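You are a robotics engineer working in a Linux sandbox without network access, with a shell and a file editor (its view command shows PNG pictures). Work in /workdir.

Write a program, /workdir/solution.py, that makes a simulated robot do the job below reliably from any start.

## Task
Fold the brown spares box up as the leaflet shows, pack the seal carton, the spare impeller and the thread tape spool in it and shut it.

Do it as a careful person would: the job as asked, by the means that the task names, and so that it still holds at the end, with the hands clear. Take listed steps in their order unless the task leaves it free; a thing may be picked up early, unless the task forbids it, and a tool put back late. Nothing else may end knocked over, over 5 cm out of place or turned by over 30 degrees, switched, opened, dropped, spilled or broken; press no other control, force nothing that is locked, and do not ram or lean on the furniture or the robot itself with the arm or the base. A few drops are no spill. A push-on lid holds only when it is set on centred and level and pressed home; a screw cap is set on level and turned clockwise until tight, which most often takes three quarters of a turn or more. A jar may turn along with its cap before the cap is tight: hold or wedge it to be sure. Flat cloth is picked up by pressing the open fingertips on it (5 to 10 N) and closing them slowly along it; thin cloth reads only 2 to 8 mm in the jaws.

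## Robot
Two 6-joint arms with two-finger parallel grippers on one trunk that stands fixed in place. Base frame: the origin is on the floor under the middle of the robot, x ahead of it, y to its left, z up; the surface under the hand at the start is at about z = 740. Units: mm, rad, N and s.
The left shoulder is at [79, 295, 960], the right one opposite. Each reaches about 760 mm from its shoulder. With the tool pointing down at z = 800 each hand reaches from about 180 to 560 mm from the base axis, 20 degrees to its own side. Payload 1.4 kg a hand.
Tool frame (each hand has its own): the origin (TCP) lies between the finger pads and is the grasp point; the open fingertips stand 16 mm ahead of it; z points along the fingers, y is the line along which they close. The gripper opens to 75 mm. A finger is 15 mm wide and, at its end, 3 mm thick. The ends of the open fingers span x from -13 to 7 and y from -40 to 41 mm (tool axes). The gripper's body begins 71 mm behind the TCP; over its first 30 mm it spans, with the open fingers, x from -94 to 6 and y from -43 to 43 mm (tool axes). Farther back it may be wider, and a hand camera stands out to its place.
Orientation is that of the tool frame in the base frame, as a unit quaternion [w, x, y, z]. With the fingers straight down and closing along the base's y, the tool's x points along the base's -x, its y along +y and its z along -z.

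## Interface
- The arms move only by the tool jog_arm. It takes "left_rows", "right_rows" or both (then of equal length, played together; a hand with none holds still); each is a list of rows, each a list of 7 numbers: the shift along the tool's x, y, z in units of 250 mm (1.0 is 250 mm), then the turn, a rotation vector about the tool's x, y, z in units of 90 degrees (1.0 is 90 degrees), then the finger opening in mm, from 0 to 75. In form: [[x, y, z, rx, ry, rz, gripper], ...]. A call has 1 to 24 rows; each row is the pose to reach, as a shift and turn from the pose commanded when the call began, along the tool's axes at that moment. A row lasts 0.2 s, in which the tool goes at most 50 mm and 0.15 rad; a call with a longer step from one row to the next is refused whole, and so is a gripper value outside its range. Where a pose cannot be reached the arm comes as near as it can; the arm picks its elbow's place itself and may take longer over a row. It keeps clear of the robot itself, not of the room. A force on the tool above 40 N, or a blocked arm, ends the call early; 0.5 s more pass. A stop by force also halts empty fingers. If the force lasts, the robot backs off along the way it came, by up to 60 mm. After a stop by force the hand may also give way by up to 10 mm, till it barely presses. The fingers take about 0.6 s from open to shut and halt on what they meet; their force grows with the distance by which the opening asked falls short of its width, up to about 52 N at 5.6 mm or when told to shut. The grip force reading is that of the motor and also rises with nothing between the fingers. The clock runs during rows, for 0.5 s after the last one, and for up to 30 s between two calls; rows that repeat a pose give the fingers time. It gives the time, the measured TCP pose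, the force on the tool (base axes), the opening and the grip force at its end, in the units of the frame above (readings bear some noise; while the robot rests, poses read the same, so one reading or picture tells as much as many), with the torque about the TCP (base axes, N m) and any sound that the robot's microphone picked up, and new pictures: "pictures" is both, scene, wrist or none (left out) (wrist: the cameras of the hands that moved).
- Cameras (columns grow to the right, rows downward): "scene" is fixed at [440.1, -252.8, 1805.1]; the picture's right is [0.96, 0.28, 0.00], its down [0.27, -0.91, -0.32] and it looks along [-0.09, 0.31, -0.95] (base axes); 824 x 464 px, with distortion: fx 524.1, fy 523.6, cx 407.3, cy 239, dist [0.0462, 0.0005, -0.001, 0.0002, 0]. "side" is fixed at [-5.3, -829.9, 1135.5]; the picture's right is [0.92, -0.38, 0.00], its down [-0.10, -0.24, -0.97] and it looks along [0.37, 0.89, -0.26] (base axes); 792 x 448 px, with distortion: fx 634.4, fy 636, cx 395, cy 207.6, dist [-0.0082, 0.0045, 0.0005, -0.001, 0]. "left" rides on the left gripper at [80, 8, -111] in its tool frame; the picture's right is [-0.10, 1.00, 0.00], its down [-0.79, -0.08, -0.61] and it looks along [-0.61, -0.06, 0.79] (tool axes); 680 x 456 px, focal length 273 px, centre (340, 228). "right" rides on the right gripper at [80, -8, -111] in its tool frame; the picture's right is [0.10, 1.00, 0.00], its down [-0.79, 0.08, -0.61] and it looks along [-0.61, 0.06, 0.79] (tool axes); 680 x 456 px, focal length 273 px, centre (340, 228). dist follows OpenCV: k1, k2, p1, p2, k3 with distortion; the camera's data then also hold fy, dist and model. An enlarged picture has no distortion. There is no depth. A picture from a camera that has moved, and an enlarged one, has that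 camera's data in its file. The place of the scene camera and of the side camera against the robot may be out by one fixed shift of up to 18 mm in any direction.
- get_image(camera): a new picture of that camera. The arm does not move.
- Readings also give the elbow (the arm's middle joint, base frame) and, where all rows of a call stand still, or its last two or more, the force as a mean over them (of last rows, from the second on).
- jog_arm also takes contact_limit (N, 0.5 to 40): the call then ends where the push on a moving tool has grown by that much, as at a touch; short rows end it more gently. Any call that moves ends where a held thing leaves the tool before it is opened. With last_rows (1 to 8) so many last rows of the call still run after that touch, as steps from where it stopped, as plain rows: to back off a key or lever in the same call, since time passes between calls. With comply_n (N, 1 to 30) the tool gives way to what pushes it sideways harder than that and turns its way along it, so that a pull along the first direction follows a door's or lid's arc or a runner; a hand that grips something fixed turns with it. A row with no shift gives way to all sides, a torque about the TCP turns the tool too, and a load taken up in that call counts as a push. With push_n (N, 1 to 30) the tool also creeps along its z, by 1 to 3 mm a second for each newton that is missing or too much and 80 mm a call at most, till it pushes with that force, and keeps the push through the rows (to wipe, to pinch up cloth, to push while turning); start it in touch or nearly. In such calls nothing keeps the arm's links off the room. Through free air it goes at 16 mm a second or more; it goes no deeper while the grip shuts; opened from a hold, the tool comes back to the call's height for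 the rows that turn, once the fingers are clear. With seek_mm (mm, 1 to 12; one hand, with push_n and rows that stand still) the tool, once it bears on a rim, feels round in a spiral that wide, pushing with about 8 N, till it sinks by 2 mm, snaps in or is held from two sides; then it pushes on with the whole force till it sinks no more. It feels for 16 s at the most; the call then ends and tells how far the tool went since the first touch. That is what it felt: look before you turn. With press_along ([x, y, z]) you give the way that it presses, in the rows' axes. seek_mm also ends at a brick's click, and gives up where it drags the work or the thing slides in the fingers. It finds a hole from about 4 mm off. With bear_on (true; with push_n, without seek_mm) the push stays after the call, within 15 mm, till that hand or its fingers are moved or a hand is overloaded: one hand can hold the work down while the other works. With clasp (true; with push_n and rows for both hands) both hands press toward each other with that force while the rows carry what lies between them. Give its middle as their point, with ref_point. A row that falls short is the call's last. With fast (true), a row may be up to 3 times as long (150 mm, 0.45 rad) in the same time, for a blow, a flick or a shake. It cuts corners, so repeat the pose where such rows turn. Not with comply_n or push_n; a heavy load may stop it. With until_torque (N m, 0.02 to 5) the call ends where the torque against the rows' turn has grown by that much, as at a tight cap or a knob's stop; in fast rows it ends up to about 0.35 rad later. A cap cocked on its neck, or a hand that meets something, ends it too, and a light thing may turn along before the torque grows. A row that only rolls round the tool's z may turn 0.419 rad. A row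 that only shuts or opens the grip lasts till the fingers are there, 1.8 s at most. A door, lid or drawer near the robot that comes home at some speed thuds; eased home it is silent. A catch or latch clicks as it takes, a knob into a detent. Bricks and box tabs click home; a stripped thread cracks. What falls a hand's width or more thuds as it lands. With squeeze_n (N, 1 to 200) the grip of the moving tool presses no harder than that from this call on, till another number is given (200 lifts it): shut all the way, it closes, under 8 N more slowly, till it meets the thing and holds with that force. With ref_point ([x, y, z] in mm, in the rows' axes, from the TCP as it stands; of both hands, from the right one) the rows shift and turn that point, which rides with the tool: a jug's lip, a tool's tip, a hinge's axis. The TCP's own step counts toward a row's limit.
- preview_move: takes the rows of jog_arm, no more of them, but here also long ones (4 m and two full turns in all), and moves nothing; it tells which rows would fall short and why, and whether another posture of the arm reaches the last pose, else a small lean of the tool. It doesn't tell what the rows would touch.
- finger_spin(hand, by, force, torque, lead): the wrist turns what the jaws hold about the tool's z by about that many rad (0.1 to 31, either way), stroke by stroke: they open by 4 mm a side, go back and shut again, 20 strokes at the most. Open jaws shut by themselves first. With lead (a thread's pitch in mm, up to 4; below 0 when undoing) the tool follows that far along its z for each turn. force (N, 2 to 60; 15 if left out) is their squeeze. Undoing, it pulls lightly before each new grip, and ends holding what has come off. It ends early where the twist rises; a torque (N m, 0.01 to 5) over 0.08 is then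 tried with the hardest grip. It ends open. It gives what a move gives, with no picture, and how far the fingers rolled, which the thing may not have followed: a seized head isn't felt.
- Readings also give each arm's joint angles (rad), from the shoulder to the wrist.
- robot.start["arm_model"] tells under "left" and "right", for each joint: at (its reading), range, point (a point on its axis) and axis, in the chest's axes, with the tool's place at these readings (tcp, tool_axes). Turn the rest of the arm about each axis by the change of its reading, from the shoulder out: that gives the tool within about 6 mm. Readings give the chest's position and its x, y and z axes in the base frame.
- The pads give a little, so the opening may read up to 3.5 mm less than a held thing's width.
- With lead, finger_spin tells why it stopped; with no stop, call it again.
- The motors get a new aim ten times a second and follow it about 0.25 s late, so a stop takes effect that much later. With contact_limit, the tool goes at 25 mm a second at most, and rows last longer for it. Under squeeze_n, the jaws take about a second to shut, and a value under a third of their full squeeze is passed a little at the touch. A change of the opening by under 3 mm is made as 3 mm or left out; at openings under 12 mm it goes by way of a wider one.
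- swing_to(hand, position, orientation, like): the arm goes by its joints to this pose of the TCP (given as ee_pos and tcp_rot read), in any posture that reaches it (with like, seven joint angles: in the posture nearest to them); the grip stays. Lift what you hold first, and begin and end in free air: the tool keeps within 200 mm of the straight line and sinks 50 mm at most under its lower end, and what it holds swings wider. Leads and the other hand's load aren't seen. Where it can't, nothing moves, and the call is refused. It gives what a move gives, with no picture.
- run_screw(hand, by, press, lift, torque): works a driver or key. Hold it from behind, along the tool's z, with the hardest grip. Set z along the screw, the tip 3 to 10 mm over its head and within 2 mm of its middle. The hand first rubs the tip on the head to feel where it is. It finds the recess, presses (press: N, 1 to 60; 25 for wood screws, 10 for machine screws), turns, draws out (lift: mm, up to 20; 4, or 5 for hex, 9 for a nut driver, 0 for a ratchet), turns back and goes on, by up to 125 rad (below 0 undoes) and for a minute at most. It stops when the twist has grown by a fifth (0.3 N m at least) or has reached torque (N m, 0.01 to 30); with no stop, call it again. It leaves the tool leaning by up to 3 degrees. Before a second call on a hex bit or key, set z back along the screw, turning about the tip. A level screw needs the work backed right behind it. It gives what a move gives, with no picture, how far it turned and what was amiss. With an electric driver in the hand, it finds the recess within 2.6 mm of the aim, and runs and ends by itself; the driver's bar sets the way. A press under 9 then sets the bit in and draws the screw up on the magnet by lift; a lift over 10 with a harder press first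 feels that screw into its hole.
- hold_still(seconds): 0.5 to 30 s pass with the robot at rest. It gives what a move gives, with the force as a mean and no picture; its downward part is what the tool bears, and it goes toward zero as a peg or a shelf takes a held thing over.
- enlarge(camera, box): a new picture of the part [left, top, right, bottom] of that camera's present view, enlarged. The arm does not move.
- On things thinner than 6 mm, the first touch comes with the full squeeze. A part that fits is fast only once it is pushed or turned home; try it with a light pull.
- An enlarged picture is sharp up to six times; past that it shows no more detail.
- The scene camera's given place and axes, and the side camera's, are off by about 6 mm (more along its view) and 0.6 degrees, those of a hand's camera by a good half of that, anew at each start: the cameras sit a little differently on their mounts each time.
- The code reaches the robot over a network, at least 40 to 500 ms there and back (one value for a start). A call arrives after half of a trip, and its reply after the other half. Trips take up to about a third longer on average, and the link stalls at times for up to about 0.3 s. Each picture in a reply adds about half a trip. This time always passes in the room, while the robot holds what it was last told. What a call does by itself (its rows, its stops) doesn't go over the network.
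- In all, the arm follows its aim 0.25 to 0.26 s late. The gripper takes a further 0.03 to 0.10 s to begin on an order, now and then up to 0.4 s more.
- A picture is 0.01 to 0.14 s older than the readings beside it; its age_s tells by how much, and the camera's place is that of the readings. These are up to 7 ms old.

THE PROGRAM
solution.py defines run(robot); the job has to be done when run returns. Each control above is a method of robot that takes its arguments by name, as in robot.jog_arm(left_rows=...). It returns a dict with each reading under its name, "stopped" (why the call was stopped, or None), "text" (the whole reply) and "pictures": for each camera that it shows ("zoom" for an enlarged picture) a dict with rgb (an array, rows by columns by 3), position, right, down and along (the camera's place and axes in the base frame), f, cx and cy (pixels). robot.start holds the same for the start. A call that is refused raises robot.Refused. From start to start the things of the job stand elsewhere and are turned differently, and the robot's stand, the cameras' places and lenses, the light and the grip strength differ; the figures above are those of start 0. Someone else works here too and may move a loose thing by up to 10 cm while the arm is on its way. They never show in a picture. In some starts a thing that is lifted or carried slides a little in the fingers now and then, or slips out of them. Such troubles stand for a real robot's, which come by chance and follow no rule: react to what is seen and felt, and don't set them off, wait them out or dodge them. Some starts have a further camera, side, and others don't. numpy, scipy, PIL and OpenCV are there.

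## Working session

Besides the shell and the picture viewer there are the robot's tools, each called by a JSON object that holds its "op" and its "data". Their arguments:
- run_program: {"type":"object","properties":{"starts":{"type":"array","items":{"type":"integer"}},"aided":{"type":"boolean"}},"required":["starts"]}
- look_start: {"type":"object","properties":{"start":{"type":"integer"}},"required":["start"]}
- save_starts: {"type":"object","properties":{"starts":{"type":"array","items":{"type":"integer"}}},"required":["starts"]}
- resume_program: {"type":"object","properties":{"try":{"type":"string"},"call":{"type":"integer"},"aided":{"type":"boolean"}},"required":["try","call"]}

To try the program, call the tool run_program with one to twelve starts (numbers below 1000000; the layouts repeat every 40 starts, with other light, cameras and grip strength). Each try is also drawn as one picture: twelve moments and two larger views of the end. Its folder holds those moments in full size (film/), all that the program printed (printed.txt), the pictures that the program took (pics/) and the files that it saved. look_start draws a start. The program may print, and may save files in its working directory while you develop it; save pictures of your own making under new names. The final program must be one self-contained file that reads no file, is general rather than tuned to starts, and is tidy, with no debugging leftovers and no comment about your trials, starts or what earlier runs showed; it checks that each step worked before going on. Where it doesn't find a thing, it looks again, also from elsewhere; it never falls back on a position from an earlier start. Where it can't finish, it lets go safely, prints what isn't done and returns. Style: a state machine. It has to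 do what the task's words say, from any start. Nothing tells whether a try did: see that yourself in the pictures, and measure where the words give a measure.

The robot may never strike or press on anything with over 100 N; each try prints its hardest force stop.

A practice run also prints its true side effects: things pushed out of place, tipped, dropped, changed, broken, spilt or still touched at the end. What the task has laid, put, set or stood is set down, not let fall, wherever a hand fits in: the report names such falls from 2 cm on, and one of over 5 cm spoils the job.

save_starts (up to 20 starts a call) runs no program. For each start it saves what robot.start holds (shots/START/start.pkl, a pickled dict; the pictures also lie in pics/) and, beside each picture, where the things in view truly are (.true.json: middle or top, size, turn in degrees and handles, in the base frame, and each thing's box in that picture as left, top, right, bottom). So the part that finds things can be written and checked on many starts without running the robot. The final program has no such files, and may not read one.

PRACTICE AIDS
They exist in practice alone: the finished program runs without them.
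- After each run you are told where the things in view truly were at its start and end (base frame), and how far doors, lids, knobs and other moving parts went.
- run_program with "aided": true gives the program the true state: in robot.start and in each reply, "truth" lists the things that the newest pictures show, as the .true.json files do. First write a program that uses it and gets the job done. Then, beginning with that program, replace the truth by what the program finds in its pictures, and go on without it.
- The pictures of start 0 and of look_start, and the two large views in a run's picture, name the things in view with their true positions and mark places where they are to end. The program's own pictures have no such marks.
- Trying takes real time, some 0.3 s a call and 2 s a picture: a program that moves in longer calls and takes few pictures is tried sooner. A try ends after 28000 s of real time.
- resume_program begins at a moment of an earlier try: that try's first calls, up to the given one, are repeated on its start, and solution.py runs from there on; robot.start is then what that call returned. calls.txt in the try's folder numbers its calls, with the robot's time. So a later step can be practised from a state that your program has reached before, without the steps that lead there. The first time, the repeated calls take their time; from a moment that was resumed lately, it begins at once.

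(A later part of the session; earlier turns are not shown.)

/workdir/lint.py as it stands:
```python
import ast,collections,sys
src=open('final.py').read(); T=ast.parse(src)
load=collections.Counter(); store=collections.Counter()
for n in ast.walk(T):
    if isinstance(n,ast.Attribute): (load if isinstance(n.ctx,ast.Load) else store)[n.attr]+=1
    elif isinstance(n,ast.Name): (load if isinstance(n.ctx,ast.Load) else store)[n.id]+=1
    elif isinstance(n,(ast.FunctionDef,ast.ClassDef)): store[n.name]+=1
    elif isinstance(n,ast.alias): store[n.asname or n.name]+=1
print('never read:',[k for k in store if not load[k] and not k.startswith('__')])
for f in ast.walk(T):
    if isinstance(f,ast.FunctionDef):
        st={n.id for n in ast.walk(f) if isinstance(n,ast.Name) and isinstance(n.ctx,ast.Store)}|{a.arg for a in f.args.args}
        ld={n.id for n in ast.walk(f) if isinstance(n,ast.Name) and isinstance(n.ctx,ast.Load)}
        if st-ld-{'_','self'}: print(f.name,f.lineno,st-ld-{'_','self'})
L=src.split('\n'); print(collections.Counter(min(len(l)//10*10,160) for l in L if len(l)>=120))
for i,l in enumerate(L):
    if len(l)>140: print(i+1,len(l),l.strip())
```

```bash
cd /workdir && sed -n '/^ roll/,$p' runs/130_start223/log.txt | cut -c1-190 | head -70; grep -c "^ drag" runs/11[0-7]_*/log.txt | awk -F: '{print $2}' | sort -n | uniq -c
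```

```text
 roll [-0.5  0.6  1.6] {'B': -0.0, 'L': 90.2, 'R': 90.1, 'LF': 90.3, 'T': 97.4, 'I': 52.5, 'RF': 90.3} [408, 300] -152.0 [ -0.5 -50.4  10.6] F[-0.2  0.8  4.2] g35.8/1.2 hold 9.2
 clamp {'T': 70.5, 'I': 104.2} [409, 299] -152.0 tilt 1 742.0 [  0.3 -60.6  10.9] F[-1.3 -0.   1.1] g13.0/10.6 hold 10.1
 drag 12 -32.0 {} [408, 300] -152.0 [ -4.1 -60.7   5.8] F[-1.3  2.2 21. ] g14.0/9.6 hold 9.3
 drag 18 -32.0 {'F': 89.7, 'T': 80.2, 'I': 100.3} [408, 300] -152.0 [ -0.2 -63.2  14.8] F[-0.7  1.6 26.4] g8.8/32.0 hold 9.0
 seen {'F': '86+-1.1', 'T': '81+-8.0', 'I': '98+-8.0'} {'I': 99.0} [408, 300] -152.0
 clamp {} [408, 300] -152.0 [  2.7 -64.6   6.2] F[ 0.3 -0.3  0.7] g11.6/0.1 hold 9.7
 drag 12 -32.0 {'T': 83.3, 'I': 97.1} [408, 300] -152.0 [ -2.9 -65.4   7.1] F[-0.7 -0.2 21.4] g9.0/9.9 hold 9.4
 drag 18 -32.0 {} [408, 300] -152.0 [ -1.3 -65.6  15.8] F[-0.5  0.1 28.3] g8.8/32.5 hold 9.1
 seen {'F': '87+-1.1', 'T': '81+-8.0', 'I': '98+-8.0'} {} [408, 300] -152.0
== FRONT_WALL call 437 t=934 box (403,298,-152)
plan left ('F', -1, 0, 0) ('hold', 150, 30, 36)
 clamp {} [408, 300] -152.0 [  4.  -64.4   6.3] F[ 0.3 -0.6  0.3] g11.0/0.5 hold 9.3
 drag 12 -32.0 {'T': 84.9, 'I': 95.5} [408, 300] -152.0 [ -2.5 -65.1   5.8] F[-1.3 -0.5 21.8] g9.0/11.3 hold 8.6
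 drag 18 -32.0 {} [408, 300] -152.0 [ -1.2 -65.1  15.8] F[-0.1 -0.5 27.9] g8.8/24.0 hold 9.9
 seen {'F': '87+-1.0', 'T': '81+-8.0', 'I': '98+-8.0'} {} [408, 300] -152.0
== FRONT_WALL call 478 t=1006 box (402,298,-152)
slide left ('L', 1, 0) [400. 300.] 197.84
 seen {} {} [409, 304] -162.0
plan left ('F', -1, 10, 0) ('hold', 150, 60, 36)
 clamp {} [409, 304] -162.0 [  2.  -63.9   6.6] F[ 0.3  0.4 -0.1] g11.0/0.2 hold 10.6
 drag 12 -32.0 {'T': 86.7, 'I': 93.8} [409, 304] -162.0 [  0.3 -64.1   7.2] F[-1.4  1.2 22.8] g9.2/10.1 hold 10.8
 drag 18 -32.0 {} [409, 304] -162.0 [  1.  -64.6  16.1] F[-0.8 -0.6 28.2] g8.8/33.7 hold 9.5
 seen {'F': '88+-1.1', 'T': '80+-7.6', 'I': '98+-8.0'} {'T': 85.8} [409, 304] -162.0
== FRONT_WALL call 529 t=1102 box (400,303,-162)
plan left ('F', -1, 10, 0) ('hold', 150, 60, 36)
 clamp {} [409, 304] -162.0 [  2.5 -64.    7. ] F[0.8 0.7 0.5] g12.0/0.6 hold 11.1
 drag 12 -32.0 {} [409, 304] -162.0 [  1.9 -64.2  15.4] F[-0.4  1.1 26.9] g8.8/32.6 hold 9.1
 drag 18 -32.0 {'I': 94.9} [409, 304] -162.0 [  2.3 -63.5  15.5] F[-0.2  0.5 27.9] g8.8/32.0 hold 10.0
 seen {'F': '89+-1.1', 'T': '80+-7.7', 'I': '98+-8.0'} {} [409, 304] -162.0
== FRONT_WALL call 569 t=1172 box (399,303,-162)
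plan left ('F', -1, 10, 0) ('hold', 150, 60, 36)
 clamp {'L': 89.3} [409, 304] -162.0 [  2.4 -64.1   7.9] F[1.1 0.4 1.2] g11.8/0.1 hold 10.2
 drag 12 -32.0 {'T': 87.0, 'I': 93.4} [409, 304] -162.0 [  2.9 -63.9   6. ] F[-2.9 -0.1 20.1] g9.2/9.0 hold 9.8
 drag 18 -32.0 {} [409, 304] -162.0 [  1.3 -64.3  15.9] F[-0.5  0.5 27.9] g8.8/32.7 hold 8.3
 seen {'F': '89+-1.1', 'T': '80+-7.7', 'I': '98+-8.0'} {} [409, 304] -162.0
== FRONT_WALL call 609 t=1241 box (399,303,-162)
plan left ('F', -1, 10, 0) ('hold', 150, 60, 36)
 clamp {} [409, 304] -162.0 [  1.8 -63.5   8.2] F[1.  0.2 0.5] g11.0/0.6 hold 11.2
 drag 12 -32.0 {} [409, 304] -162.0 [  0.7 -63.9   7.1] F[-0.9  0.8 19.5] g9.2/10.0 hold 10.7
 drag 18 -32.0 {} [409, 304] -162.0 [  1.7 -63.5  15.6] F[-0.8  0.2 27.3] g8.8/31.1 hold 10.0
 seen {'F': '88+-1.1', 'T': '80+-7.6', 'I': '98+-8.0'} {'T': 86.1} [409, 304] -162.0
== FRONT_WALL call 649 t=1311 box (399,303,-162)
plan left ('F', -1, 10, 0) ('hold', 150, 60, 36)
 clamp {} [409, 304] -162.0 [  3.  -63.6   6.8] F[0.5 0.3 0.5] g11.0/0.6 hold 10.2
 drag 12 -32.0 {'T': 87.9} [409, 304] -162.0 [  0.7 -64.    7. ] F[-0.9  0.7 20.6] g9.2/9.4 hold 10.7
 drag 18 -32.0 {'I': 92.4} [409, 304] -162.0 [  2.  -64.4  15.2] F[-1.3  0.3 27.8] g8.8/31.6 hold 10.3
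 seen {'F': '89+-1.0', 'T': '81+-7.6', 'I': '98+-8.0'} {} [409, 304] -162.0
== FRONT_WALL call 689 t=1383 box (398,303,-162)
== BACK_WALL call 689 t=1383 box (398,303,-162)
halted
      6 0
     33 1
      8 2
     12 3
      1 9
      1 10
      1 30
```

```bash
cd /workdir && python build.py s && python lint.py | tail -8; cp solution.py cand_131.py; diff cand_122.py cand_131.py
```

```text
2849 lines
never read: ['sides', 'back_ears', 'front_ears', 'front_wall', 'back_wall', 'wings', 'recover', '_']
coloured 992 {'view'}
glares 996 {'view'}
catch 1102 {'outward'}
Counter({120: 48, 130: 2})
1036,1037c1036,1037
<     def find(self, view, camera, bounds, mask, screened):
<         """The part's place in a picture, or None."""
---
>     def find(self, view, camera, bounds, mask, screened, others):
>         """The part's place in a picture, or None; it is not to be found where one of the other parts lies."""
1046,1047c1046,1048
<                 best = max(best, (score + .3 * (score > .55 and self.lies_near(place, 25)), place),
<                            key=lambda entry: entry[0])
---
>                 if not any(each.lies_near(place, 25) for each in others):
>                     best = max(best, (score + .3 * (score > .55 and self.lies_near(place, 25)), place),
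>                                key=lambda entry: entry[0])
1164a1166,1169
>     def surer_than(self, part):
>         """The parts whose colours are harder to mistake; a lamp's glare on one of them may look like this part."""
>         return self.parts[:self.parts.index(part)]
> 
1170c1175
<         return part.find(view, camera, self.bench, masks[self.parts.index(part)], screened)
---
>         return part.find(view, camera, self.bench, masks[self.parts.index(part)], screened, self.surer_than(part))
1184c1189,1191
<             place = part.find(view, camera, self.bench, mask, screened)
---
>             elif any(each.lies_near(part.place, 25) for each in self.surer_than(part)):
>                 self.put_down(part, None)
>             place = part.find(view, camera, self.bench, mask, screened, self.surer_than(part))
1606c1613
<     TUCK = np.array([(48, -40, 75, 3.5, 0), (48, -40, 50, 3, .5), (47, -20, 48, 2, 2), (43, 0, 46, 1, 3),
---
>     TUCK = np.array([(48, -45, 75, 3.5, 0), (48, -45, 50, 3, .5), (47, -20, 48, 2, 2), (43, 0, 46, 1, 3),
2407c2414
<         for count in range(4):      # the closing jaws may ride up on the bent inner wall
---
>         for count in range(6):      # the closing jaws may ride up on the bent inner wall
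2412c2419
<             if -1 < short < 1.5:
---
>             if -1.8 < short < .9:       # a shallower hold would leave the bend to the inner wall's crease
2414c2421
<             deeper = np.clip(deeper + .6 * (short - .3), -3, 4)
---
>             deeper = np.clip(deeper + .5 * (short + .3), -3, 4)
```

{"op": "run_program", "data": {"starts": [347,348,349,351,352,353,354,355,356,357,384,424], "aided": false}}

```text
start 347: the program ran to its end; ended at 1675 s after 645 calls; force stops 0; side effects: none; picture: runs/131_start347/film.png
truly, at the start (base frame, mm): brown spares box middle [356.0, 301.0, 741.0], turned -19.0 degrees; seal carton middle [328.0, -12.0, 752.0], turned 31.0 degrees; brown spares box inside top [357.0, 302.0, 743.0], turned -19.0 degrees; spare impeller middle [425.0, -43.0, 751.0], turned -162.0 degrees; thread tape spool middle [535.0, 109.0, 749.0], turned 55.0 degrees; brown spares box front wall middle [325.0, 212.0, 741.0], turned to -0.0 degrees (shut 90.0, open 0.0); brown spares box left side middle [248.0, 338.0, 741.0], turned to -0.0 degrees (shut 90.0, open 0.0); brown spares box left front ear middle [218.0, 251.0, 741.0], turned to -0.0 degrees (shut 90.0, open 0.0); brown spares box wall top middle [315.0, 183.0, 741.0], turned to -0.0 degrees (shut 90.0, open 0.0); brown spares box back wall middle [387.0, 390.0, 741.0], turned to -0.0 degrees (shut 90.0, open 0.0); brown spares box inner wall middle [305.0, 154.0, 741.0], turned to -0.0 degrees (shut 90.0, open 0.0); brown spares box left back ear middle [279.0, 426.0, 741.0], turned to 0.0 degrees (shut 90.0, open 0.0); brown spares box right side middle [464.0, 263.0, 741.0], turned to -0.0 degrees (shut 90.0, open 0.0); brown spares box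 right front ear middle [434.0, 176.0, 741.0], turned to -0.0 degrees (shut 90.0, open 0.0); brown spares box right back ear middle [494.0, 351.0, 741.0], turned to 0.0 degrees (shut 90.0, open 0.0); brown spares box lid middle [416.0, 474.0, 741.0], turned to -0.0 degrees (shut 90.0, open 0.0)
truly, at the end (base frame, mm): brown spares box middle [416.0, 279.0, 741.0], turned 33.0 degrees; seal carton middle [374.0, 240.0, 755.0], turned 123.0 degrees; brown spares box inside top [415.0, 280.0, 743.0], turned 33.0 degrees; spare impeller middle [395.0, 300.0, 754.0], turned -99.0 degrees; thread tape spool middle [458.0, 294.0, 752.0], turned 177.0 degrees; brown spares box left back ear middle [333.0, 301.0, 769.0], turned to 89.5 degrees (shut 90.0, open 0.0); brown spares box back wall middle [379.0, 336.0, 769.0], turned to 87.8 degrees (shut 90.0, open 0.0); brown spares box right back ear middle [429.0, 363.0, 769.0], turned to 89.5 degrees (shut 90.0, open 0.0); brown spares box lid middle [412.0, 285.0, 794.0], turned to 94.5 degrees (shut 90.0, open 0.0); brown spares box left lid wing middle [344.0, 238.0, 773.0], turned to 88.8 degrees (shut 90.0, open 0.0); brown spares box left side middle [343.0, 231.0, 769.0], turned to 89.7 degrees (shut 90.0, open 0.0); brown spares box right lid wing middle [482.0, 328.0, 773.0], turned to 88.3 degrees (shut 90.0, open 0.0); brown spares box right side middle [488.0, 326.0, 769.0], turned to 89.7 degrees (shut 90.0, open 0.0); brown spares box wall top middle [451.0, 226.0, 797.0], turned to 79.6 degrees (shut 90.0, open 0.0); brown spares box lid flap middle [446.0, 233.0, 768.0], turned to 85.3 degrees (shut 90.0, open 0.0); brown spares box inner wall middle [448.0, 229.0, 771.0], turned to 99.5 degrees (shut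 90.0, open 0.0)
truly, parts that move: brown spares box front wall turns from 90 (shut) to 0 (open) degrees: -0 at the start, -2.2 to 90.5 on the way, 89.6 at the end; brown spares box left side turns from 90 (shut) to 0 (open) degrees: -0 at the start, -0 to 146.5 on the way, 89.7 at the end; brown spares box left front ear turns from 90 (shut) to 0 (open) degrees: -0 at the start, -23.6 to 147.6 on the way, 89.6 at the end; brown spares box wall top turns from 90 (shut) to 0 (open) degrees: -0 at the start, -1.5 to 97.5 on the way, 79.6 at the end; brown spares box back wall turns from 90 (shut) to 0 (open) degrees: -0 at the start, -0.8 to 90.4 on the way, 87.8 at the end; brown spares box inner wall turns from 90 (shut) to 0 (open) degrees: -0 at the start, -0 to 110 on the way, 99.5 at the end; brown spares box left back ear turns from 90 (shut) to 0 (open) degrees: 0 at the start, -23.9 to 147.7 on the way, 89.5 at the end; brown spares box right side turns from 90 (shut) to 0 (open) degrees: -0 at the start, -0 to 149.5 on the way, 89.7 at the end
The box is folded, packed and shut.

start 348: the program ran to its end; ended at 1528 s after 611 calls; force stops 0; side effects: none; picture: runs/131_start348/film.png
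truly, at the start (base frame, mm): brown spares box middle [459.0, 97.0, 741.0], turned -169.0 degrees; seal carton middle [373.0, -238.0, 752.0], turned -49.0 degrees; brown spares box inside top [460.0, 96.0, 743.0], turned -169.0 degrees; spare impeller middle [699.0, -93.0, 751.0], turned 86.0 degrees; thread tape spool middle [667.0, -221.0, 749.0], turned -90.0 degrees; brown spares box right lid wing middle [393.0, -104.0, 741.0], turned to 0.0 degrees (shut 90.0, open 0.0); brown spares box lid flap middle [509.0, -166.0, 741.0], turned to -0.0 degrees (shut 90.0, open 0.0); brown spares box right back ear middle [365.0, -15.0, 741.0], turned to 0.0 degrees (shut 90.0, open 0.0); brown spares box lid middle [493.0, -83.0, 741.0], turned to -0.0 degrees (shut 90.0, open 0.0); brown spares box right side middle [347.0, 76.0, 741.0], turned to -0.0 degrees (shut 90.0, open 0.0); brown spares box right front ear middle [330.0, 167.0, 741.0], turned to -0.0 degrees (shut 90.0, open 0.0); brown spares box back wall middle [477.0, 5.0, 741.0], turned to -0.0 degrees (shut 90.0, open 0.0); brown spares box front wall middle [442.0, 190.0, 741.0], turned to -0.0 degrees (shut 90.0, open 0.0); brown spares box left lid wing middle [595.0, -67.0, 741.0], turned to 0.0 degrees (shut 90.0, open 0.0); brown spares box wall top middle [436.0, 220.0, 741.0], turned to -0.0 degrees (shut 90.0, open 0.0); brown spares box inner wall middle [431.0, 250.0, 741.0], turned to -0.0 degrees (shut 90.0, open 0.0)
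truly, at the end (base frame, mm): brown spares box middle [402.0, -20.0, 741.0], turned -14.0 degrees; seal carton middle [346.0, -18.0, 755.0], turned -106.0 degrees; brown spares box inside top [403.0, -18.0, 743.0], turned -14.0 degrees; spare impeller middle [401.0, 0.0, 754.0], turned 161.0 degrees; thread tape spool middle [444.0, -45.0, 752.0], turned -16.0 degrees; brown spares box wall top middle [387.0, -81.0, 797.0], turned to 79.5 degrees (shut 90.0, open 0.0)
truly, parts that move: brown spares box right lid wing turns from 90 (shut) to 0 (open) degrees: 0 at the start, 0 to 150.1 on the way, 88.5 at the end; brown spares box lid flap turns from 90 (shut) to 0 (open) degrees: -0 at the start, -0 to 121.4 on the way, 85.6 at the end; brown spares box right back ear turns from 90 (shut) to 0 (open) degrees: 0 at the start, -21.2 to 147.4 on the way, 90 at the end; brown spares box lid turns from 90 (shut) to 0 (open) degrees: -0 at the start, -2.9 to 94.2 on the way, 94.2 at the end; brown spares box right side turns from 90 (shut) to 0 (open) degrees: -0 at the start, -0 to 145.5 on the way, 88.7 at the end; brown spares box right front ear turns from 90 (shut) to 0 (open) degrees: -0 at the start, -20.9 to 147.6 on the way, 89.6 at the end; brown spares box back wall turns from 90 (shut) to 0 (open) degrees: -0 at the start, -1.3 to 90.5 on the way, 87.8 at the end; brown spares box front wall turns from 90 (shut) to 0 (open) degrees: -0 at the start, -0.8 to 90.5 on the way, 89.6 at the end
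The box is folded, packed and shut.

start 349: the program ran to its end; ended at 1682 s after 728 calls; force stops 0; side effects: none; picture: runs/131_start349/film.png
truly, at the start (base frame, mm): brown spares box middle [522.0, 209.0, 741.0], turned -172.0 degrees; seal carton middle [505.0, -199.0, 752.0], turned -45.0 degrees; brown spares box inside top [522.0, 207.0, 743.0], turned -172.0 degrees; spare impeller middle [391.0, -98.0, 751.0], turned -19.0 degrees; thread tape spool middle [367.0, 20.0, 749.0], turned -147.0 degrees; brown spares box right side middle [409.0, 192.0, 741.0], turned to -0.0 degrees (shut 90.0, open 0.0); brown spares box right front ear middle [396.0, 284.0, 741.0], turned to -0.0 degrees (shut 90.0, open 0.0); brown spares box right back ear middle [422.0, 101.0, 741.0], turned to 0.0 degrees (shut 90.0, open 0.0); brown spares box front wall middle [508.0, 302.0, 741.0], turned to -0.0 degrees (shut 90.0, open 0.0); brown spares box wall top middle [504.0, 332.0, 741.0], turned to -0.0 degrees (shut 90.0, open 0.0); brown spares box right lid wing middle [447.0, 10.0, 741.0], turned to 0.0 degrees (shut 90.0, open 0.0); brown spares box back wall middle [535.0, 115.0, 741.0], turned to -0.0 degrees (shut 90.0, open 0.0); brown spares box inner wall middle [499.0, 363.0, 741.0], turned to -0.0 degrees (shut 90.0, open 0.0); brown spares box lid flap middle [560.0, -56.0, 741.0], turned to -0.0 degrees (shut 90.0, open 0.0); brown spares box lid middle [548.0, 27.0, 741.0], turned to -0.0 degrees (shut 90.0, open 0.0); brown spares box left side middle [635.0, 225.0, 741.0], turned to -0.0 degrees (shut 90.0, open 0.0)
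truly, at the end (base frame, mm): brown spares box middle [461.0, 184.0, 741.0], turned 1.0 degrees; seal carton middle [406.0, 173.0, 755.0], turned -91.0 degrees; brown spares box inside top [461.0, 186.0, 743.0], turned 1.0 degrees; spare impeller middle [455.0, 213.0, 754.0], turned 62.0 degrees; thread tape spool middle [500.0, 169.0, 752.0], turned -85.0 degrees; brown spares box left back ear middle [403.0, 246.0, 769.0], turned to 89.5 degrees (shut 90.0, open 0.0); brown spares box back wall middle [460.0, 252.0, 769.0], turned to 87.9 degrees (shut 90.0, open 0.0); brown spares box left lid wing middle [379.0, 188.0, 773.0], turned to 88.8 degrees (shut 90.0, open 0.0); brown spares box left side middle [375.0, 182.0, 769.0], turned to 89.8 degrees (shut 90.0, open 0.0); brown spares box lid middle [461.0, 191.0, 793.0], turned to 95.2 degrees (shut 90.0, open 0.0); brown spares box right back ear middle [517.0, 249.0, 769.0], turned to 89.5 degrees (shut 90.0, open 0.0); brown spares box left front ear middle [406.0, 120.0, 769.0], turned to 89.6 degrees (shut 90.0, open 0.0); brown spares box wall top middle [463.0, 121.0, 797.0], turned to 79.2 degrees (shut 90.0, open 0.0); brown spares box lid flap middle [463.0, 129.0, 767.0], turned to 84.6 degrees (shut 90.0, open 0.0); brown spares box right lid wing middle [544.0, 191.0, 773.0], turned to 89.3 degrees (shut 90.0, open 0.0); brown spares box inner wall middle [463.0, 124.0, 771.0], turned to 99.9 degrees (shut 90.0, open 0.0)
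truly, parts that move: brown spares box right side turns from 90 (shut) to 0 (open) degrees: -0 at the start, -0 to 145.5 on the way, 89.8 at the end; brown spares box right front ear turns from 90 (shut) to 0 (open) degrees: -0 at the start, -21 to 147.3 on the way, 89.6 at the end; brown spares box right back ear turns from 90 (shut) to 0 (open) degrees: 0 at the start, -21.2 to 147.4 on the way, 89.5 at the end; brown spares box front wall turns from 90 (shut) to 0 (open) degrees: -0 at the start, -0.9 to 90.5 on the way, 89.6 at the end; brown spares box wall top turns from 90 (shut) to 0 (open) degrees: -0 at the start, -2.2 to 97.7 on the way, 79.2 at the end; brown spares box right lid wing turns from 90 (shut) to 0 (open) degrees: 0 at the start, 0 to 150.4 on the way, 89.3 at the end; brown spares box back wall turns from 90 (shut) to 0 (open) degrees: -0 at the start, -1.3 to 90.4 on the way, 87.9 at the end; brown spares box inner wall turns from 90 (shut) to 0 (open) degrees: -0 at the start, -0.2 to 109.3 on the way, 99.9 at the end
The box is folded, packed and shut.

start 351: the program ran to its end; ended at 1734 s after 707 calls; force stops 0; side effects: none; picture: runs/131_start351/film.png
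truly, at the start (base frame, mm): brown spares box middle [516.0, 100.0, 741.0], turned 34.0 degrees; seal carton middle [406.0, -158.0, 752.0], turned -45.0 degrees; brown spares box inside top [515.0, 102.0, 743.0], turned 34.0 degrees; spare impeller middle [485.0, -219.0, 751.0], turned -169.0 degrees; thread tape spool middle [742.0, -187.0, 749.0], turned 93.0 degrees; brown spares box left back ear middle [370.0, 114.0, 741.0], turned to 0.0 degrees (shut 90.0, open 0.0); brown spares box left side middle [421.0, 37.0, 741.0], turned to -0.0 degrees (shut 90.0, open 0.0); brown spares box left lid wing middle [327.0, 199.0, 741.0], turned to 0.0 degrees (shut 90.0, open 0.0); brown spares box back wall middle [464.0, 179.0, 741.0], turned to -0.0 degrees (shut 90.0, open 0.0); brown spares box lid middle [414.0, 253.0, 741.0], turned to -0.0 degrees (shut 90.0, open 0.0); brown spares box left front ear middle [472.0, -40.0, 741.0], turned to -0.0 degrees (shut 90.0, open 0.0); brown spares box lid flap middle [368.0, 323.0, 741.0], turned to 0.0 degrees (shut 90.0, open 0.0); brown spares box front wall middle [568.0, 22.0, 741.0], turned to -0.0 degrees (shut 90.0, open 0.0); brown spares box wall top middle [585.0, -4.0, 741.0], turned to -0.0 degrees (shut 90.0, open 0.0); brown spares box right back ear middle [560.0, 240.0, 741.0], turned to 0.0 degrees (shut 90.0, open 0.0); brown spares box right lid wing middle [498.0, 312.0, 741.0], turned to 0.0 degrees (shut 90.0, open 0.0)
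truly, at the end (base frame, mm): brown spares box middle [467.0, 179.0, 741.0], turned 14.0 degrees; seal carton middle [413.0, 160.0, 755.0], turned -78.0 degrees; brown spares box inside top [466.0, 181.0, 743.0], turned 14.0 degrees; spare impeller middle [456.0, 204.0, 754.0], turned 115.0 degrees; thread tape spool middle [514.0, 176.0, 752.0], turned 163.0 degrees; brown spares box left back ear middle [396.0, 228.0, 769.0], turned to 89.5 degrees (shut 90.0, open 0.0); brown spares box back wall middle [451.0, 245.0, 769.0], turned to 87.8 degrees (shut 90.0, open 0.0); brown spares box left lid wing middle [385.0, 165.0, 774.0], turned to 88.7 degrees (shut 90.0, open 0.0); brown spares box right back ear middle [508.0, 254.0, 769.0], turned to 89.5 degrees (shut 90.0, open 0.0); brown spares box left side middle [382.0, 159.0, 769.0], turned to 89.7 degrees (shut 90.0, open 0.0); brown spares box lid middle [465.0, 186.0, 794.0], turned to 94.2 degrees (shut 90.0, open 0.0); brown spares box right lid wing middle [546.0, 203.0, 774.0], turned to 88.2 degrees (shut 90.0, open 0.0); brown spares box right side middle [551.0, 199.0, 769.0], turned to 89.7 degrees (shut 90.0, open 0.0); brown spares box left front ear middle [426.0, 104.0, 769.0], turned to 89.6 degrees (shut 90.0, open 0.0); brown spares box wall top middle [481.0, 117.0, 797.0], turned to 79.1 degrees (shut 90.0, open 0.0); brown spares box lid flap middle [480.0, 126.0, 769.0], turned to 85.6 degrees (shut 90.0, open 0.0)
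truly, parts that move: brown spares box left back ear turns from 90 (shut) to 0 (open) degrees: 0 at the start, -15.2 to 147.3 on the way, 89.5 at the end; brown spares box left side turns from 90 (shut) to 0 (open) degrees: -0 at the start, -0 to 143.5 on the way, 89.7 at the end; brown spares box left lid wing turns from 90 (shut) to 0 (open) degrees: 0 at the start, 0 to 149.6 on the way, 88.7 at the end; brown spares box back wall turns from 90 (shut) to 0 (open) degrees: -0 at the start, -1.3 to 90.4 on the way, 87.8 at the end; brown spares box lid turns from 90 (shut) to 0 (open) degrees: -0 at the start, -2.3 to 94.2 on the way, 94.2 at the end; brown spares box left front ear turns from 90 (shut) to 0 (open) degrees: -0 at the start, -15 to 148.2 on the way, 89.6 at the end; brown spares box lid flap turns from 90 (shut) to 0 (open) degrees: 0 at the start, 0 to 123 on the way, 85.6 at the end; brown spares box front wall turns from 90 (shut) to 0 (open) degrees: -0 at the start, -1.2 to 90.6 on the way, 89.6 at the end
The box is folded, packed and shut.

start 352: the program ran to its end; ended at 1434 s after 572 calls; force stops 0; side effects: none; picture: runs/131_start352/film.png
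truly, at the start (base frame, mm): brown spares box middle [368.0, 140.0, 741.0], turned -153.0 degrees; seal carton middle [254.0, -113.0, 752.0], turned 16.0 degrees; brown spares box inside top [369.0, 138.0, 743.0], turned -153.0 degrees; spare impeller middle [467.0, -233.0, 751.0], turned -27.0 degrees; thread tape spool middle [358.0, -181.0, 749.0], turned 152.0 degrees; brown spares box right side middle [267.0, 88.0, 741.0], turned to -0.0 degrees (shut 90.0, open 0.0); brown spares box right front ear middle [225.0, 171.0, 741.0], turned to -0.0 degrees (shut 90.0, open 0.0); brown spares box front wall middle [326.0, 224.0, 741.0], turned to -0.0 degrees (shut 90.0, open 0.0); brown spares box right back ear middle [309.0, 6.0, 741.0], turned to 0.0 degrees (shut 90.0, open 0.0); brown spares box wall top middle [312.0, 251.0, 741.0], turned to -0.0 degrees (shut 90.0, open 0.0); brown spares box back wall middle [411.0, 56.0, 741.0], turned to -0.0 degrees (shut 90.0, open 0.0); brown spares box right lid wing middle [361.0, -73.0, 741.0], turned to 0.0 degrees (shut 90.0, open 0.0); brown spares box inner wall middle [298.0, 278.0, 741.0], turned to -0.0 degrees (shut 90.0, open 0.0); brown spares box left side middle [470.0, 192.0, 741.0], turned to -0.0 degrees (shut 90.0, open 0.0); brown spares box left front ear middle [428.0, 274.0, 741.0], turned to -0.0 degrees (shut 90.0, open 0.0); brown spares box left back ear middle [512.0, 109.0, 741.0], turned to 0.0 degrees (shut 90.0, open 0.0)
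truly, at the end (base frame, mm): brown spares box middle [373.0, 39.0, 741.0], turned -10.0 degrees; seal carton middle [320.0, 38.0, 755.0], turned -102.0 degrees; brown spares box inside top [373.0, 41.0, 743.0], turned -10.0 degrees; spare impeller middle [370.0, 72.0, 754.0], turned -37.0 degrees; thread tape spool middle [415.0, 20.0, 752.0], turned 93.0 degrees; brown spares box left back ear middle [327.0, 112.0, 769.0], turned to 89.5 degrees (shut 90.0, open 0.0); brown spares box back wall middle [385.0, 106.0, 769.0], turned to 87.8 degrees (shut 90.0, open 0.0); brown spares box left lid wing middle [292.0, 59.0, 774.0], turned to 88.2 degrees (shut 90.0, open 0.0)
truly, parts that move: brown spares box right side turns from 90 (shut) to 0 (open) degrees: -0 at the start, -0 to 147.1 on the way, 89.6 at the end; brown spares box right front ear turns from 90 (shut) to 0 (open) degrees: -0 at the start, -25.5 to 147.5 on the way, 89.6 at the end; brown spares box front wall turns from 90 (shut) to 0 (open) degrees: -0 at the start, -0.8 to 90.5 on the way, 89.6 at the end; brown spares box right back ear turns from 90 (shut) to 0 (open) degrees: 0 at the start, -25.8 to 147.1 on the way, 89.5 at the end; brown spares box wall top turns from 90 (shut) to 0 (open) degrees: -0 at the start, -1.6 to 97.8 on the way, 78.9 at the end; brown spares box back wall turns from 90 (shut) to 0 (open) degrees: -0 at the start, -1.4 to 90.4 on the way, 87.8 at the end; brown spares box right lid wing turns from 90 (shut) to 0 (open) degrees: 0 at the start, 0 to 148.7 on the way, 88.5 at the end; brown spares box inner wall turns from 90 (shut) to 0 (open) degrees: -0 at the start, -0.4 to 109.9 on the way, 100.2 at the end
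The box is folded, packed and shut.

start 353: the program ran to its end; ended at 1458 s after 588 calls; force stops 0; side effects: none; picture: runs/131_start353/film.png
truly, at the start (base frame, mm): brown spares box middle [479.0, 44.0, 741.0], turned 12.0 degrees; seal carton middle [344.0, -324.0, 752.0], turned -89.0 degrees; brown spares box inside top [478.0, 45.0, 743.0], turned 12.0 degrees; spare impeller middle [305.0, -170.0, 751.0], turned -68.0 degrees; thread tape spool middle [520.0, -201.0, 749.0], turned 76.0 degrees; brown spares box left side middle [367.0, 19.0, 741.0], turned to -0.0 degrees (shut 90.0, open 0.0); brown spares box left back ear middle [348.0, 110.0, 741.0], turned to 0.0 degrees (shut 90.0, open 0.0); brown spares box left front ear middle [387.0, -71.0, 741.0], turned to -0.0 degrees (shut 90.0, open 0.0); brown spares box left lid wing middle [339.0, 204.0, 741.0], turned to 0.0 degrees (shut 90.0, open 0.0); brown spares box inner wall middle [512.0, -108.0, 741.0], turned to -0.0 degrees (shut 90.0, open 0.0); brown spares box wall top middle [505.0, -79.0, 741.0], turned to -0.0 degrees (shut 90.0, open 0.0); brown spares box back wall middle [459.0, 136.0, 741.0], turned to -0.0 degrees (shut 90.0, open 0.0); brown spares box front wall middle [499.0, -48.0, 741.0], turned to -0.0 degrees (shut 90.0, open 0.0); brown spares box lid middle [440.0, 223.0, 741.0], turned to -0.0 degrees (shut 90.0, open 0.0); brown spares box lid flap middle [422.0, 305.0, 741.0], turned to -0.0 degrees (shut 90.0, open 0.0); brown spares box right side middle [590.0, 68.0, 741.0], turned to -0.0 degrees (shut 90.0, open 0.0)
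truly, at the end (base frame, mm): brown spares box middle [408.0, -16.0, 741.0], turned -19.0 degrees; seal carton middle [356.0, -11.0, 755.0], turned -109.0 degrees; brown spares box inside top [409.0, -15.0, 743.0], turned -19.0 degrees; spare impeller middle [415.0, 7.0, 754.0], turned 6.0 degrees; thread tape spool middle [446.0, -42.0, 752.0], turned 59.0 degrees; brown spares box left back ear middle [375.0, 63.0, 769.0], turned to 89.5 degrees (shut 90.0, open 0.0)
truly, parts that move: brown spares box left side turns from 90 (shut) to 0 (open) degrees: -0 at the start, -0 to 146.4 on the way, 89.7 at the end; brown spares box left back ear turns from 90 (shut) to 0 (open) degrees: 0 at the start, -23.6 to 147.8 on the way, 89.5 at the end; brown spares box left front ear turns from 90 (shut) to 0 (open) degrees: -0 at the start, -23.3 to 147.5 on the way, 89.6 at the end; brown spares box left lid wing turns from 90 (shut) to 0 (open) degrees: 0 at the start, 0 to 149 on the way, 88.7 at the end; brown spares box inner wall turns from 90 (shut) to 0 (open) degrees: -0 at the start, -0.1 to 100.5 on the way, 98 at the end; brown spares box wall top turns from 90 (shut) to 0 (open) degrees: -0 at the start, -1.1 to 97.8 on the way, 81.2 at the end; brown spares box back wall turns from 90 (shut) to 0 (open) degrees: -0 at the start, -1.5 to 90.4 on the way, 87.8 at the end; brown spares box front wall turns from 90 (shut) to 0 (open) degrees: -0 at the start, -1.8 to 90.5 on the way, 89.6 at the end
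The box is folded, packed and shut.

start 354: the program ran to its end; ended at 1787 s after 632 calls; force stops 0; side effects: none; picture: runs/131_start354/film.png
truly, at the start (base frame, mm): brown spares box middle [499.0, 176.0, 741.0], turned -167.0 degrees; seal carton middle [339.0, -192.0, 752.0], turned -75.0 degrees; brown spares box inside top [500.0, 175.0, 743.0], turned -167.0 degrees; spare impeller middle [602.0, -216.0, 751.0], turned -63.0 degrees; thread tape spool middle [447.0, -262.0, 749.0], turned -169.0 degrees; brown spares box right side middle [388.0, 151.0, 741.0], turned to -0.0 degrees (shut 90.0, open 0.0); brown spares box right back ear middle [408.0, 61.0, 741.0], turned to 0.0 degrees (shut 90.0, open 0.0); brown spares box right front ear middle [368.0, 242.0, 741.0], turned to -0.0 degrees (shut 90.0, open 0.0); brown spares box right lid wing middle [440.0, -28.0, 741.0], turned to 0.0 degrees (shut 90.0, open 0.0); brown spares box back wall middle [520.0, 84.0, 741.0], turned to -0.0 degrees (shut 90.0, open 0.0); brown spares box front wall middle [479.0, 268.0, 741.0], turned to -0.0 degrees (shut 90.0, open 0.0); brown spares box lid flap middle [558.0, -85.0, 741.0], turned to -0.0 degrees (shut 90.0, open 0.0); brown spares box wall top middle [472.0, 298.0, 741.0], turned to -0.0 degrees (shut 90.0, open 0.0); brown spares box lid middle [540.0, -2.0, 741.0], turned to -0.0 degrees (shut 90.0, open 0.0); brown spares box inner wall middle [465.0, 328.0, 741.0], turned to -0.0 degrees (shut 90.0, open 0.0)
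truly, at the end (base frame, mm): brown spares box middle [378.0, -23.0, 741.0], turned -18.0 degrees; seal carton middle [323.0, -20.0, 755.0], turned -109.0 degrees; brown spares box inside top [378.0, -21.0, 743.0], turned -18.0 degrees; spare impeller middle [381.0, -4.0, 754.0], turned -65.0 degrees; thread tape spool middle [415.0, -50.0, 752.0], turned 129.0 degrees; brown spares box left back ear middle [343.0, 55.0, 769.0], turned to 89.5 degrees (shut 90.0, open 0.0)
truly, parts that move: brown spares box right side turns from 90 (shut) to 0 (open) degrees: -0 at the start, -0 to 146.5 on the way, 89.7 at the end; brown spares box right back ear turns from 90 (shut) to 0 (open) degrees: 0 at the start, -23.9 to 147.5 on the way, 90 at the end; brown spares box right front ear turns from 90 (shut) to 0 (open) degrees: -0 at the start, -23.7 to 147.5 on the way, 89.6 at the end; brown spares box right lid wing turns from 90 (shut) to 0 (open) degrees: 0 at the start, 0 to 150.1 on the way, 88.9 at the end; brown spares box back wall turns from 90 (shut) to 0 (open) degrees: -0 at the start, -1.4 to 90.4 on the way, 87.8 at the end; brown spares box front wall turns from 90 (shut) to 0 (open) degrees: -0 at the start, -0.4 to 90.4 on the way, 89.5 at the end; brown spares box lid flap turns from 90 (shut) to 0 (open) degrees: -0 at the start, -0 to 121.9 on the way, 85.4 at the end; brown spares box wall top turns from 90 (shut) to 0 (open) degrees: -0 at the start, -1.4 to 98.5 on the way, 81.9 at the end
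While packing the parts: the seal carton has been moved.
The box is folded, packed and shut.

start 355: the program ran to its end; ended at 1655 s after 673 calls; force stops 0; side effects: none; picture: runs/131_start355/film.png
truly, at the start (base frame, mm): brown spares box middle [484.0, 274.0, 741.0], turned 49.0 degrees; seal carton middle [416.0, -35.0, 752.0], turned -28.0 degrees; brown spares box inside top [483.0, 275.0, 743.0], turned 49.0 degrees; spare impeller middle [607.0, -61.0, 751.0], turned -7.0 degrees; thread tape spool middle [617.0, 40.0, 749.0], turned 120.0 degrees; brown spares box left back ear middle [339.0, 249.0, 741.0], turned to 0.0 degrees (shut 90.0, open 0.0); brown spares box left side middle [409.0, 188.0, 741.0], turned to -0.0 degrees (shut 90.0, open 0.0); brown spares box left lid wing middle [277.0, 320.0, 741.0], turned to 0.0 degrees (shut 90.0, open 0.0); brown spares box back wall middle [413.0, 336.0, 741.0], turned to -0.0 degrees (shut 90.0, open 0.0); brown spares box lid middle [347.0, 395.0, 741.0], turned to -0.0 degrees (shut 90.0, open 0.0); brown spares box left front ear middle [478.0, 127.0, 741.0], turned to -0.0 degrees (shut 90.0, open 0.0); brown spares box lid flap middle [283.0, 451.0, 741.0], turned to -0.0 degrees (shut 90.0, open 0.0); brown spares box front wall middle [555.0, 212.0, 741.0], turned to -0.0 degrees (shut 90.0, open 0.0); brown spares box wall top middle [578.0, 191.0, 741.0], turned to -0.0 degrees (shut 90.0, open 0.0); brown spares box right back ear middle [490.0, 421.0, 741.0], turned to 0.0 degrees (shut 90.0, open 0.0); brown spares box right lid wing middle [412.0, 474.0, 741.0], turned to 0.0 degrees (shut 90.0, open 0.0)
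truly, at the end (base frame, mm): brown spares box middle [356.0, -20.0, 741.0], turned -176.0 degrees; seal carton middle [410.0, -5.0, 755.0], turned 94.0 degrees; brown spares box inside top [357.0, -22.0, 743.0], turned -176.0 degrees; spare impeller middle [363.0, -48.0, 754.0], turned -139.0 degrees; thread tape spool middle [315.0, -11.0, 752.0], turned 20.0 degrees; brown spares box right back ear middle [304.0, -88.0, 769.0], turned to 89.5 degrees (shut 90.0, open 0.0); brown spares box back wall middle [362.0, -87.0, 769.0], turned to 88.5 degrees (shut 90.0, open 0.0)
truly, parts that move: brown spares box left back ear turns from 90 (shut) to 0 (open) degrees: 0 at the start, -23.1 to 148 on the way, 89.5 at the end; brown spares box left side turns from 90 (shut) to 0 (open) degrees: -0 at the start, -0 to 146.2 on the way, 89.7 at the end; brown spares box left lid wing turns from 90 (shut) to 0 (open) degrees: 0 at the start, 0 to 148.9 on the way, 88.1 at the end; brown spares box back wall turns from 90 (shut) to 0 (open) degrees: -0 at the start, -1.3 to 90.4 on the way, 88.5 at the end; brown spares box lid turns from 90 (shut) to 0 (open) degrees: -0 at the start, -3 to 94.6 on the way, 94.6 at the end; brown spares box left front ear turns from 90 (shut) to 0 (open) degrees: -0 at the start, -22.8 to 148.4 on the way, 89.6 at the end; brown spares box lid flap turns from 90 (shut) to 0 (open) degrees: -0 at the start, -0 to 120.7 on the way, 85.3 at the end; brown spares box front wall turns from 90 (shut) to 0 (open) degrees: -0 at the start, -1.1 to 90.4 on the way, 89.6 at the end
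The box is folded, packed and shut.

start 356: the program ran to its end; ended at 1634 s after 655 calls; force stops 0; side effects: none; picture: runs/131_start356/film.png
truly, at the start (base frame, mm): brown spares box middle [487.0, 154.0, 741.0], turned 36.0 degrees; seal carton middle [619.0, -72.0, 752.0], turned 78.0 degrees; brown spares box inside top [486.0, 156.0, 743.0], turned 36.0 degrees; spare impeller middle [430.0, -107.0, 751.0], turned -66.0 degrees; thread tape spool middle [615.0, -207.0, 749.0], turned 60.0 degrees; brown spares box left back ear middle [340.0, 161.0, 741.0], turned to 0.0 degrees (shut 90.0, open 0.0); brown spares box left lid wing middle [294.0, 244.0, 741.0], turned to 0.0 degrees (shut 90.0, open 0.0); brown spares box left side middle [395.0, 87.0, 741.0], turned to 0.0 degrees (shut 90.0, open 0.0); brown spares box back wall middle [431.0, 230.0, 741.0], turned to -0.0 degrees (shut 90.0, open 0.0); brown spares box lid middle [379.0, 302.0, 741.0], turned to -0.0 degrees (shut 90.0, open 0.0); brown spares box left front ear middle [450.0, 12.0, 741.0], turned to -0.0 degrees (shut 90.0, open 0.0); brown spares box lid flap middle [329.0, 370.0, 741.0], turned to 0.0 degrees (shut 90.0, open 0.0); brown spares box front wall middle [543.0, 78.0, 741.0], turned to -0.0 degrees (shut 90.0, open 0.0); brown spares box right back ear middle [524.0, 296.0, 741.0], turned to 0.0 degrees (shut 90.0, open 0.0); brown spares box wall top middle [561.0, 53.0, 741.0], turned to -0.0 degrees (shut 90.0, open 0.0); brown spares box right lid wing middle [459.0, 365.0, 741.0], turned to 0.0 degrees (shut 90.0, open 0.0)
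truly, at the end (base frame, mm): brown spares box middle [454.0, 35.0, 741.0], turned -155.0 degrees; seal carton middle [497.0, 70.0, 755.0], turned 114.0 degrees; brown spares box inside top [454.0, 34.0, 743.0], turned -155.0 degrees; spare impeller middle [467.0, 16.0, 754.0], turned -99.0 degrees; thread tape spool middle [408.0, 33.0, 752.0], turned -110.0 degrees; brown spares box wall top middle [427.0, 93.0, 797.0], turned to 81.1 degrees (shut 90.0, open 0.0); brown spares box front wall middle [425.0, 96.0, 769.0], turned to 89.6 degrees (shut 90.0, open 0.0); brown spares box inner wall middle [428.0, 89.0, 770.0], turned to 98.1 degrees (shut 90.0, open 0.0); brown spares box right front ear middle [375.0, 68.0, 769.0], turned to 89.6 degrees (shut 90.0, open 0.0); brown spares box left front ear middle [478.0, 117.0, 769.0], turned to 89.6 degrees (shut 90.0, open 0.0)
truly, parts that move: brown spares box left back ear turns from 90 (shut) to 0 (open) degrees: 0 at the start, -21.8 to 148 on the way, 90 at the end; brown spares box left lid wing turns from 90 (shut) to 0 (open) degrees: 0 at the start, 0 to 149.7 on the way, 88.6 at the end; brown spares box left side turns from 90 (shut) to 0 (open) degrees: 0 at the start, 0 to 145.7 on the way, 88.8 at the end; brown spares box back wall turns from 90 (shut) to 0 (open) degrees: -0 at the start, -1.1 to 90.4 on the way, 88.5 at the end; brown spares box lid turns from 90 (shut) to 0 (open) degrees: -0 at the start, -3.9 to 94.5 on the way, 94.5 at the end; brown spares box left front ear turns from 90 (shut) to 0 (open) degrees: -0 at the start, -21.5 to 148.3 on the way, 89.6 at the end; brown spares box lid flap turns from 90 (shut) to 0 (open) degrees: 0 at the start, 0 to 121.9 on the way, 85.4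 at the end; brown spares box front wall turns from 90 (shut) to 0 (open) degrees: -0 at the start, -1.7 to 90.5 on the way, 89.6 at the end
The box is folded, packed and shut.

start 357: the program ran to its end; ended at 1614 s after 616 calls; force stops 0; side effects: none; picture: runs/131_start357/film.png
truly, at the start (base frame, mm): brown spares box middle [450.0, 50.0, 741.0], turned 27.0 degrees; seal carton middle [604.0, -244.0, 752.0], turned 80.0 degrees; brown spares box inside top [449.0, 51.0, 743.0], turned 27.0 degrees; spare impeller middle [487.0, -196.0, 751.0], turned -57.0 degrees; thread tape spool middle [328.0, -241.0, 749.0], turned -134.0 degrees; brown spares box left back ear middle [306.0, 80.0, 741.0], turned to 0.0 degrees (shut 90.0, open 0.0); brown spares box left side middle [348.0, -2.0, 741.0], turned to -0.0 degrees (shut 90.0, open 0.0); brown spares box left lid wing middle [274.0, 168.0, 741.0], turned to 0.0 degrees (shut 90.0, open 0.0); brown spares box back wall middle [407.0, 134.0, 741.0], turned to -0.0 degrees (shut 90.0, open 0.0); brown spares box left front ear middle [391.0, -85.0, 741.0], turned to -0.0 degrees (shut 90.0, open 0.0); brown spares box lid middle [366.0, 213.0, 741.0], turned to -0.0 degrees (shut 90.0, open 0.0); brown spares box front wall middle [493.0, -34.0, 741.0], turned to -0.0 degrees (shut 90.0, open 0.0); brown spares box lid flap middle [327.0, 288.0, 741.0], turned to -0.0 degrees (shut 90.0, open 0.0); brown spares box wall top middle [507.0, -61.0, 741.0], turned to -0.0 degrees (shut 90.0, open 0.0); brown spares box right back ear middle [509.0, 184.0, 741.0], turned to 0.0 degrees (shut 90.0, open 0.0); brown spares box inner wall middle [521.0, -88.0, 741.0], turned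 to -0.0 degrees (shut 90.0, open 0.0)
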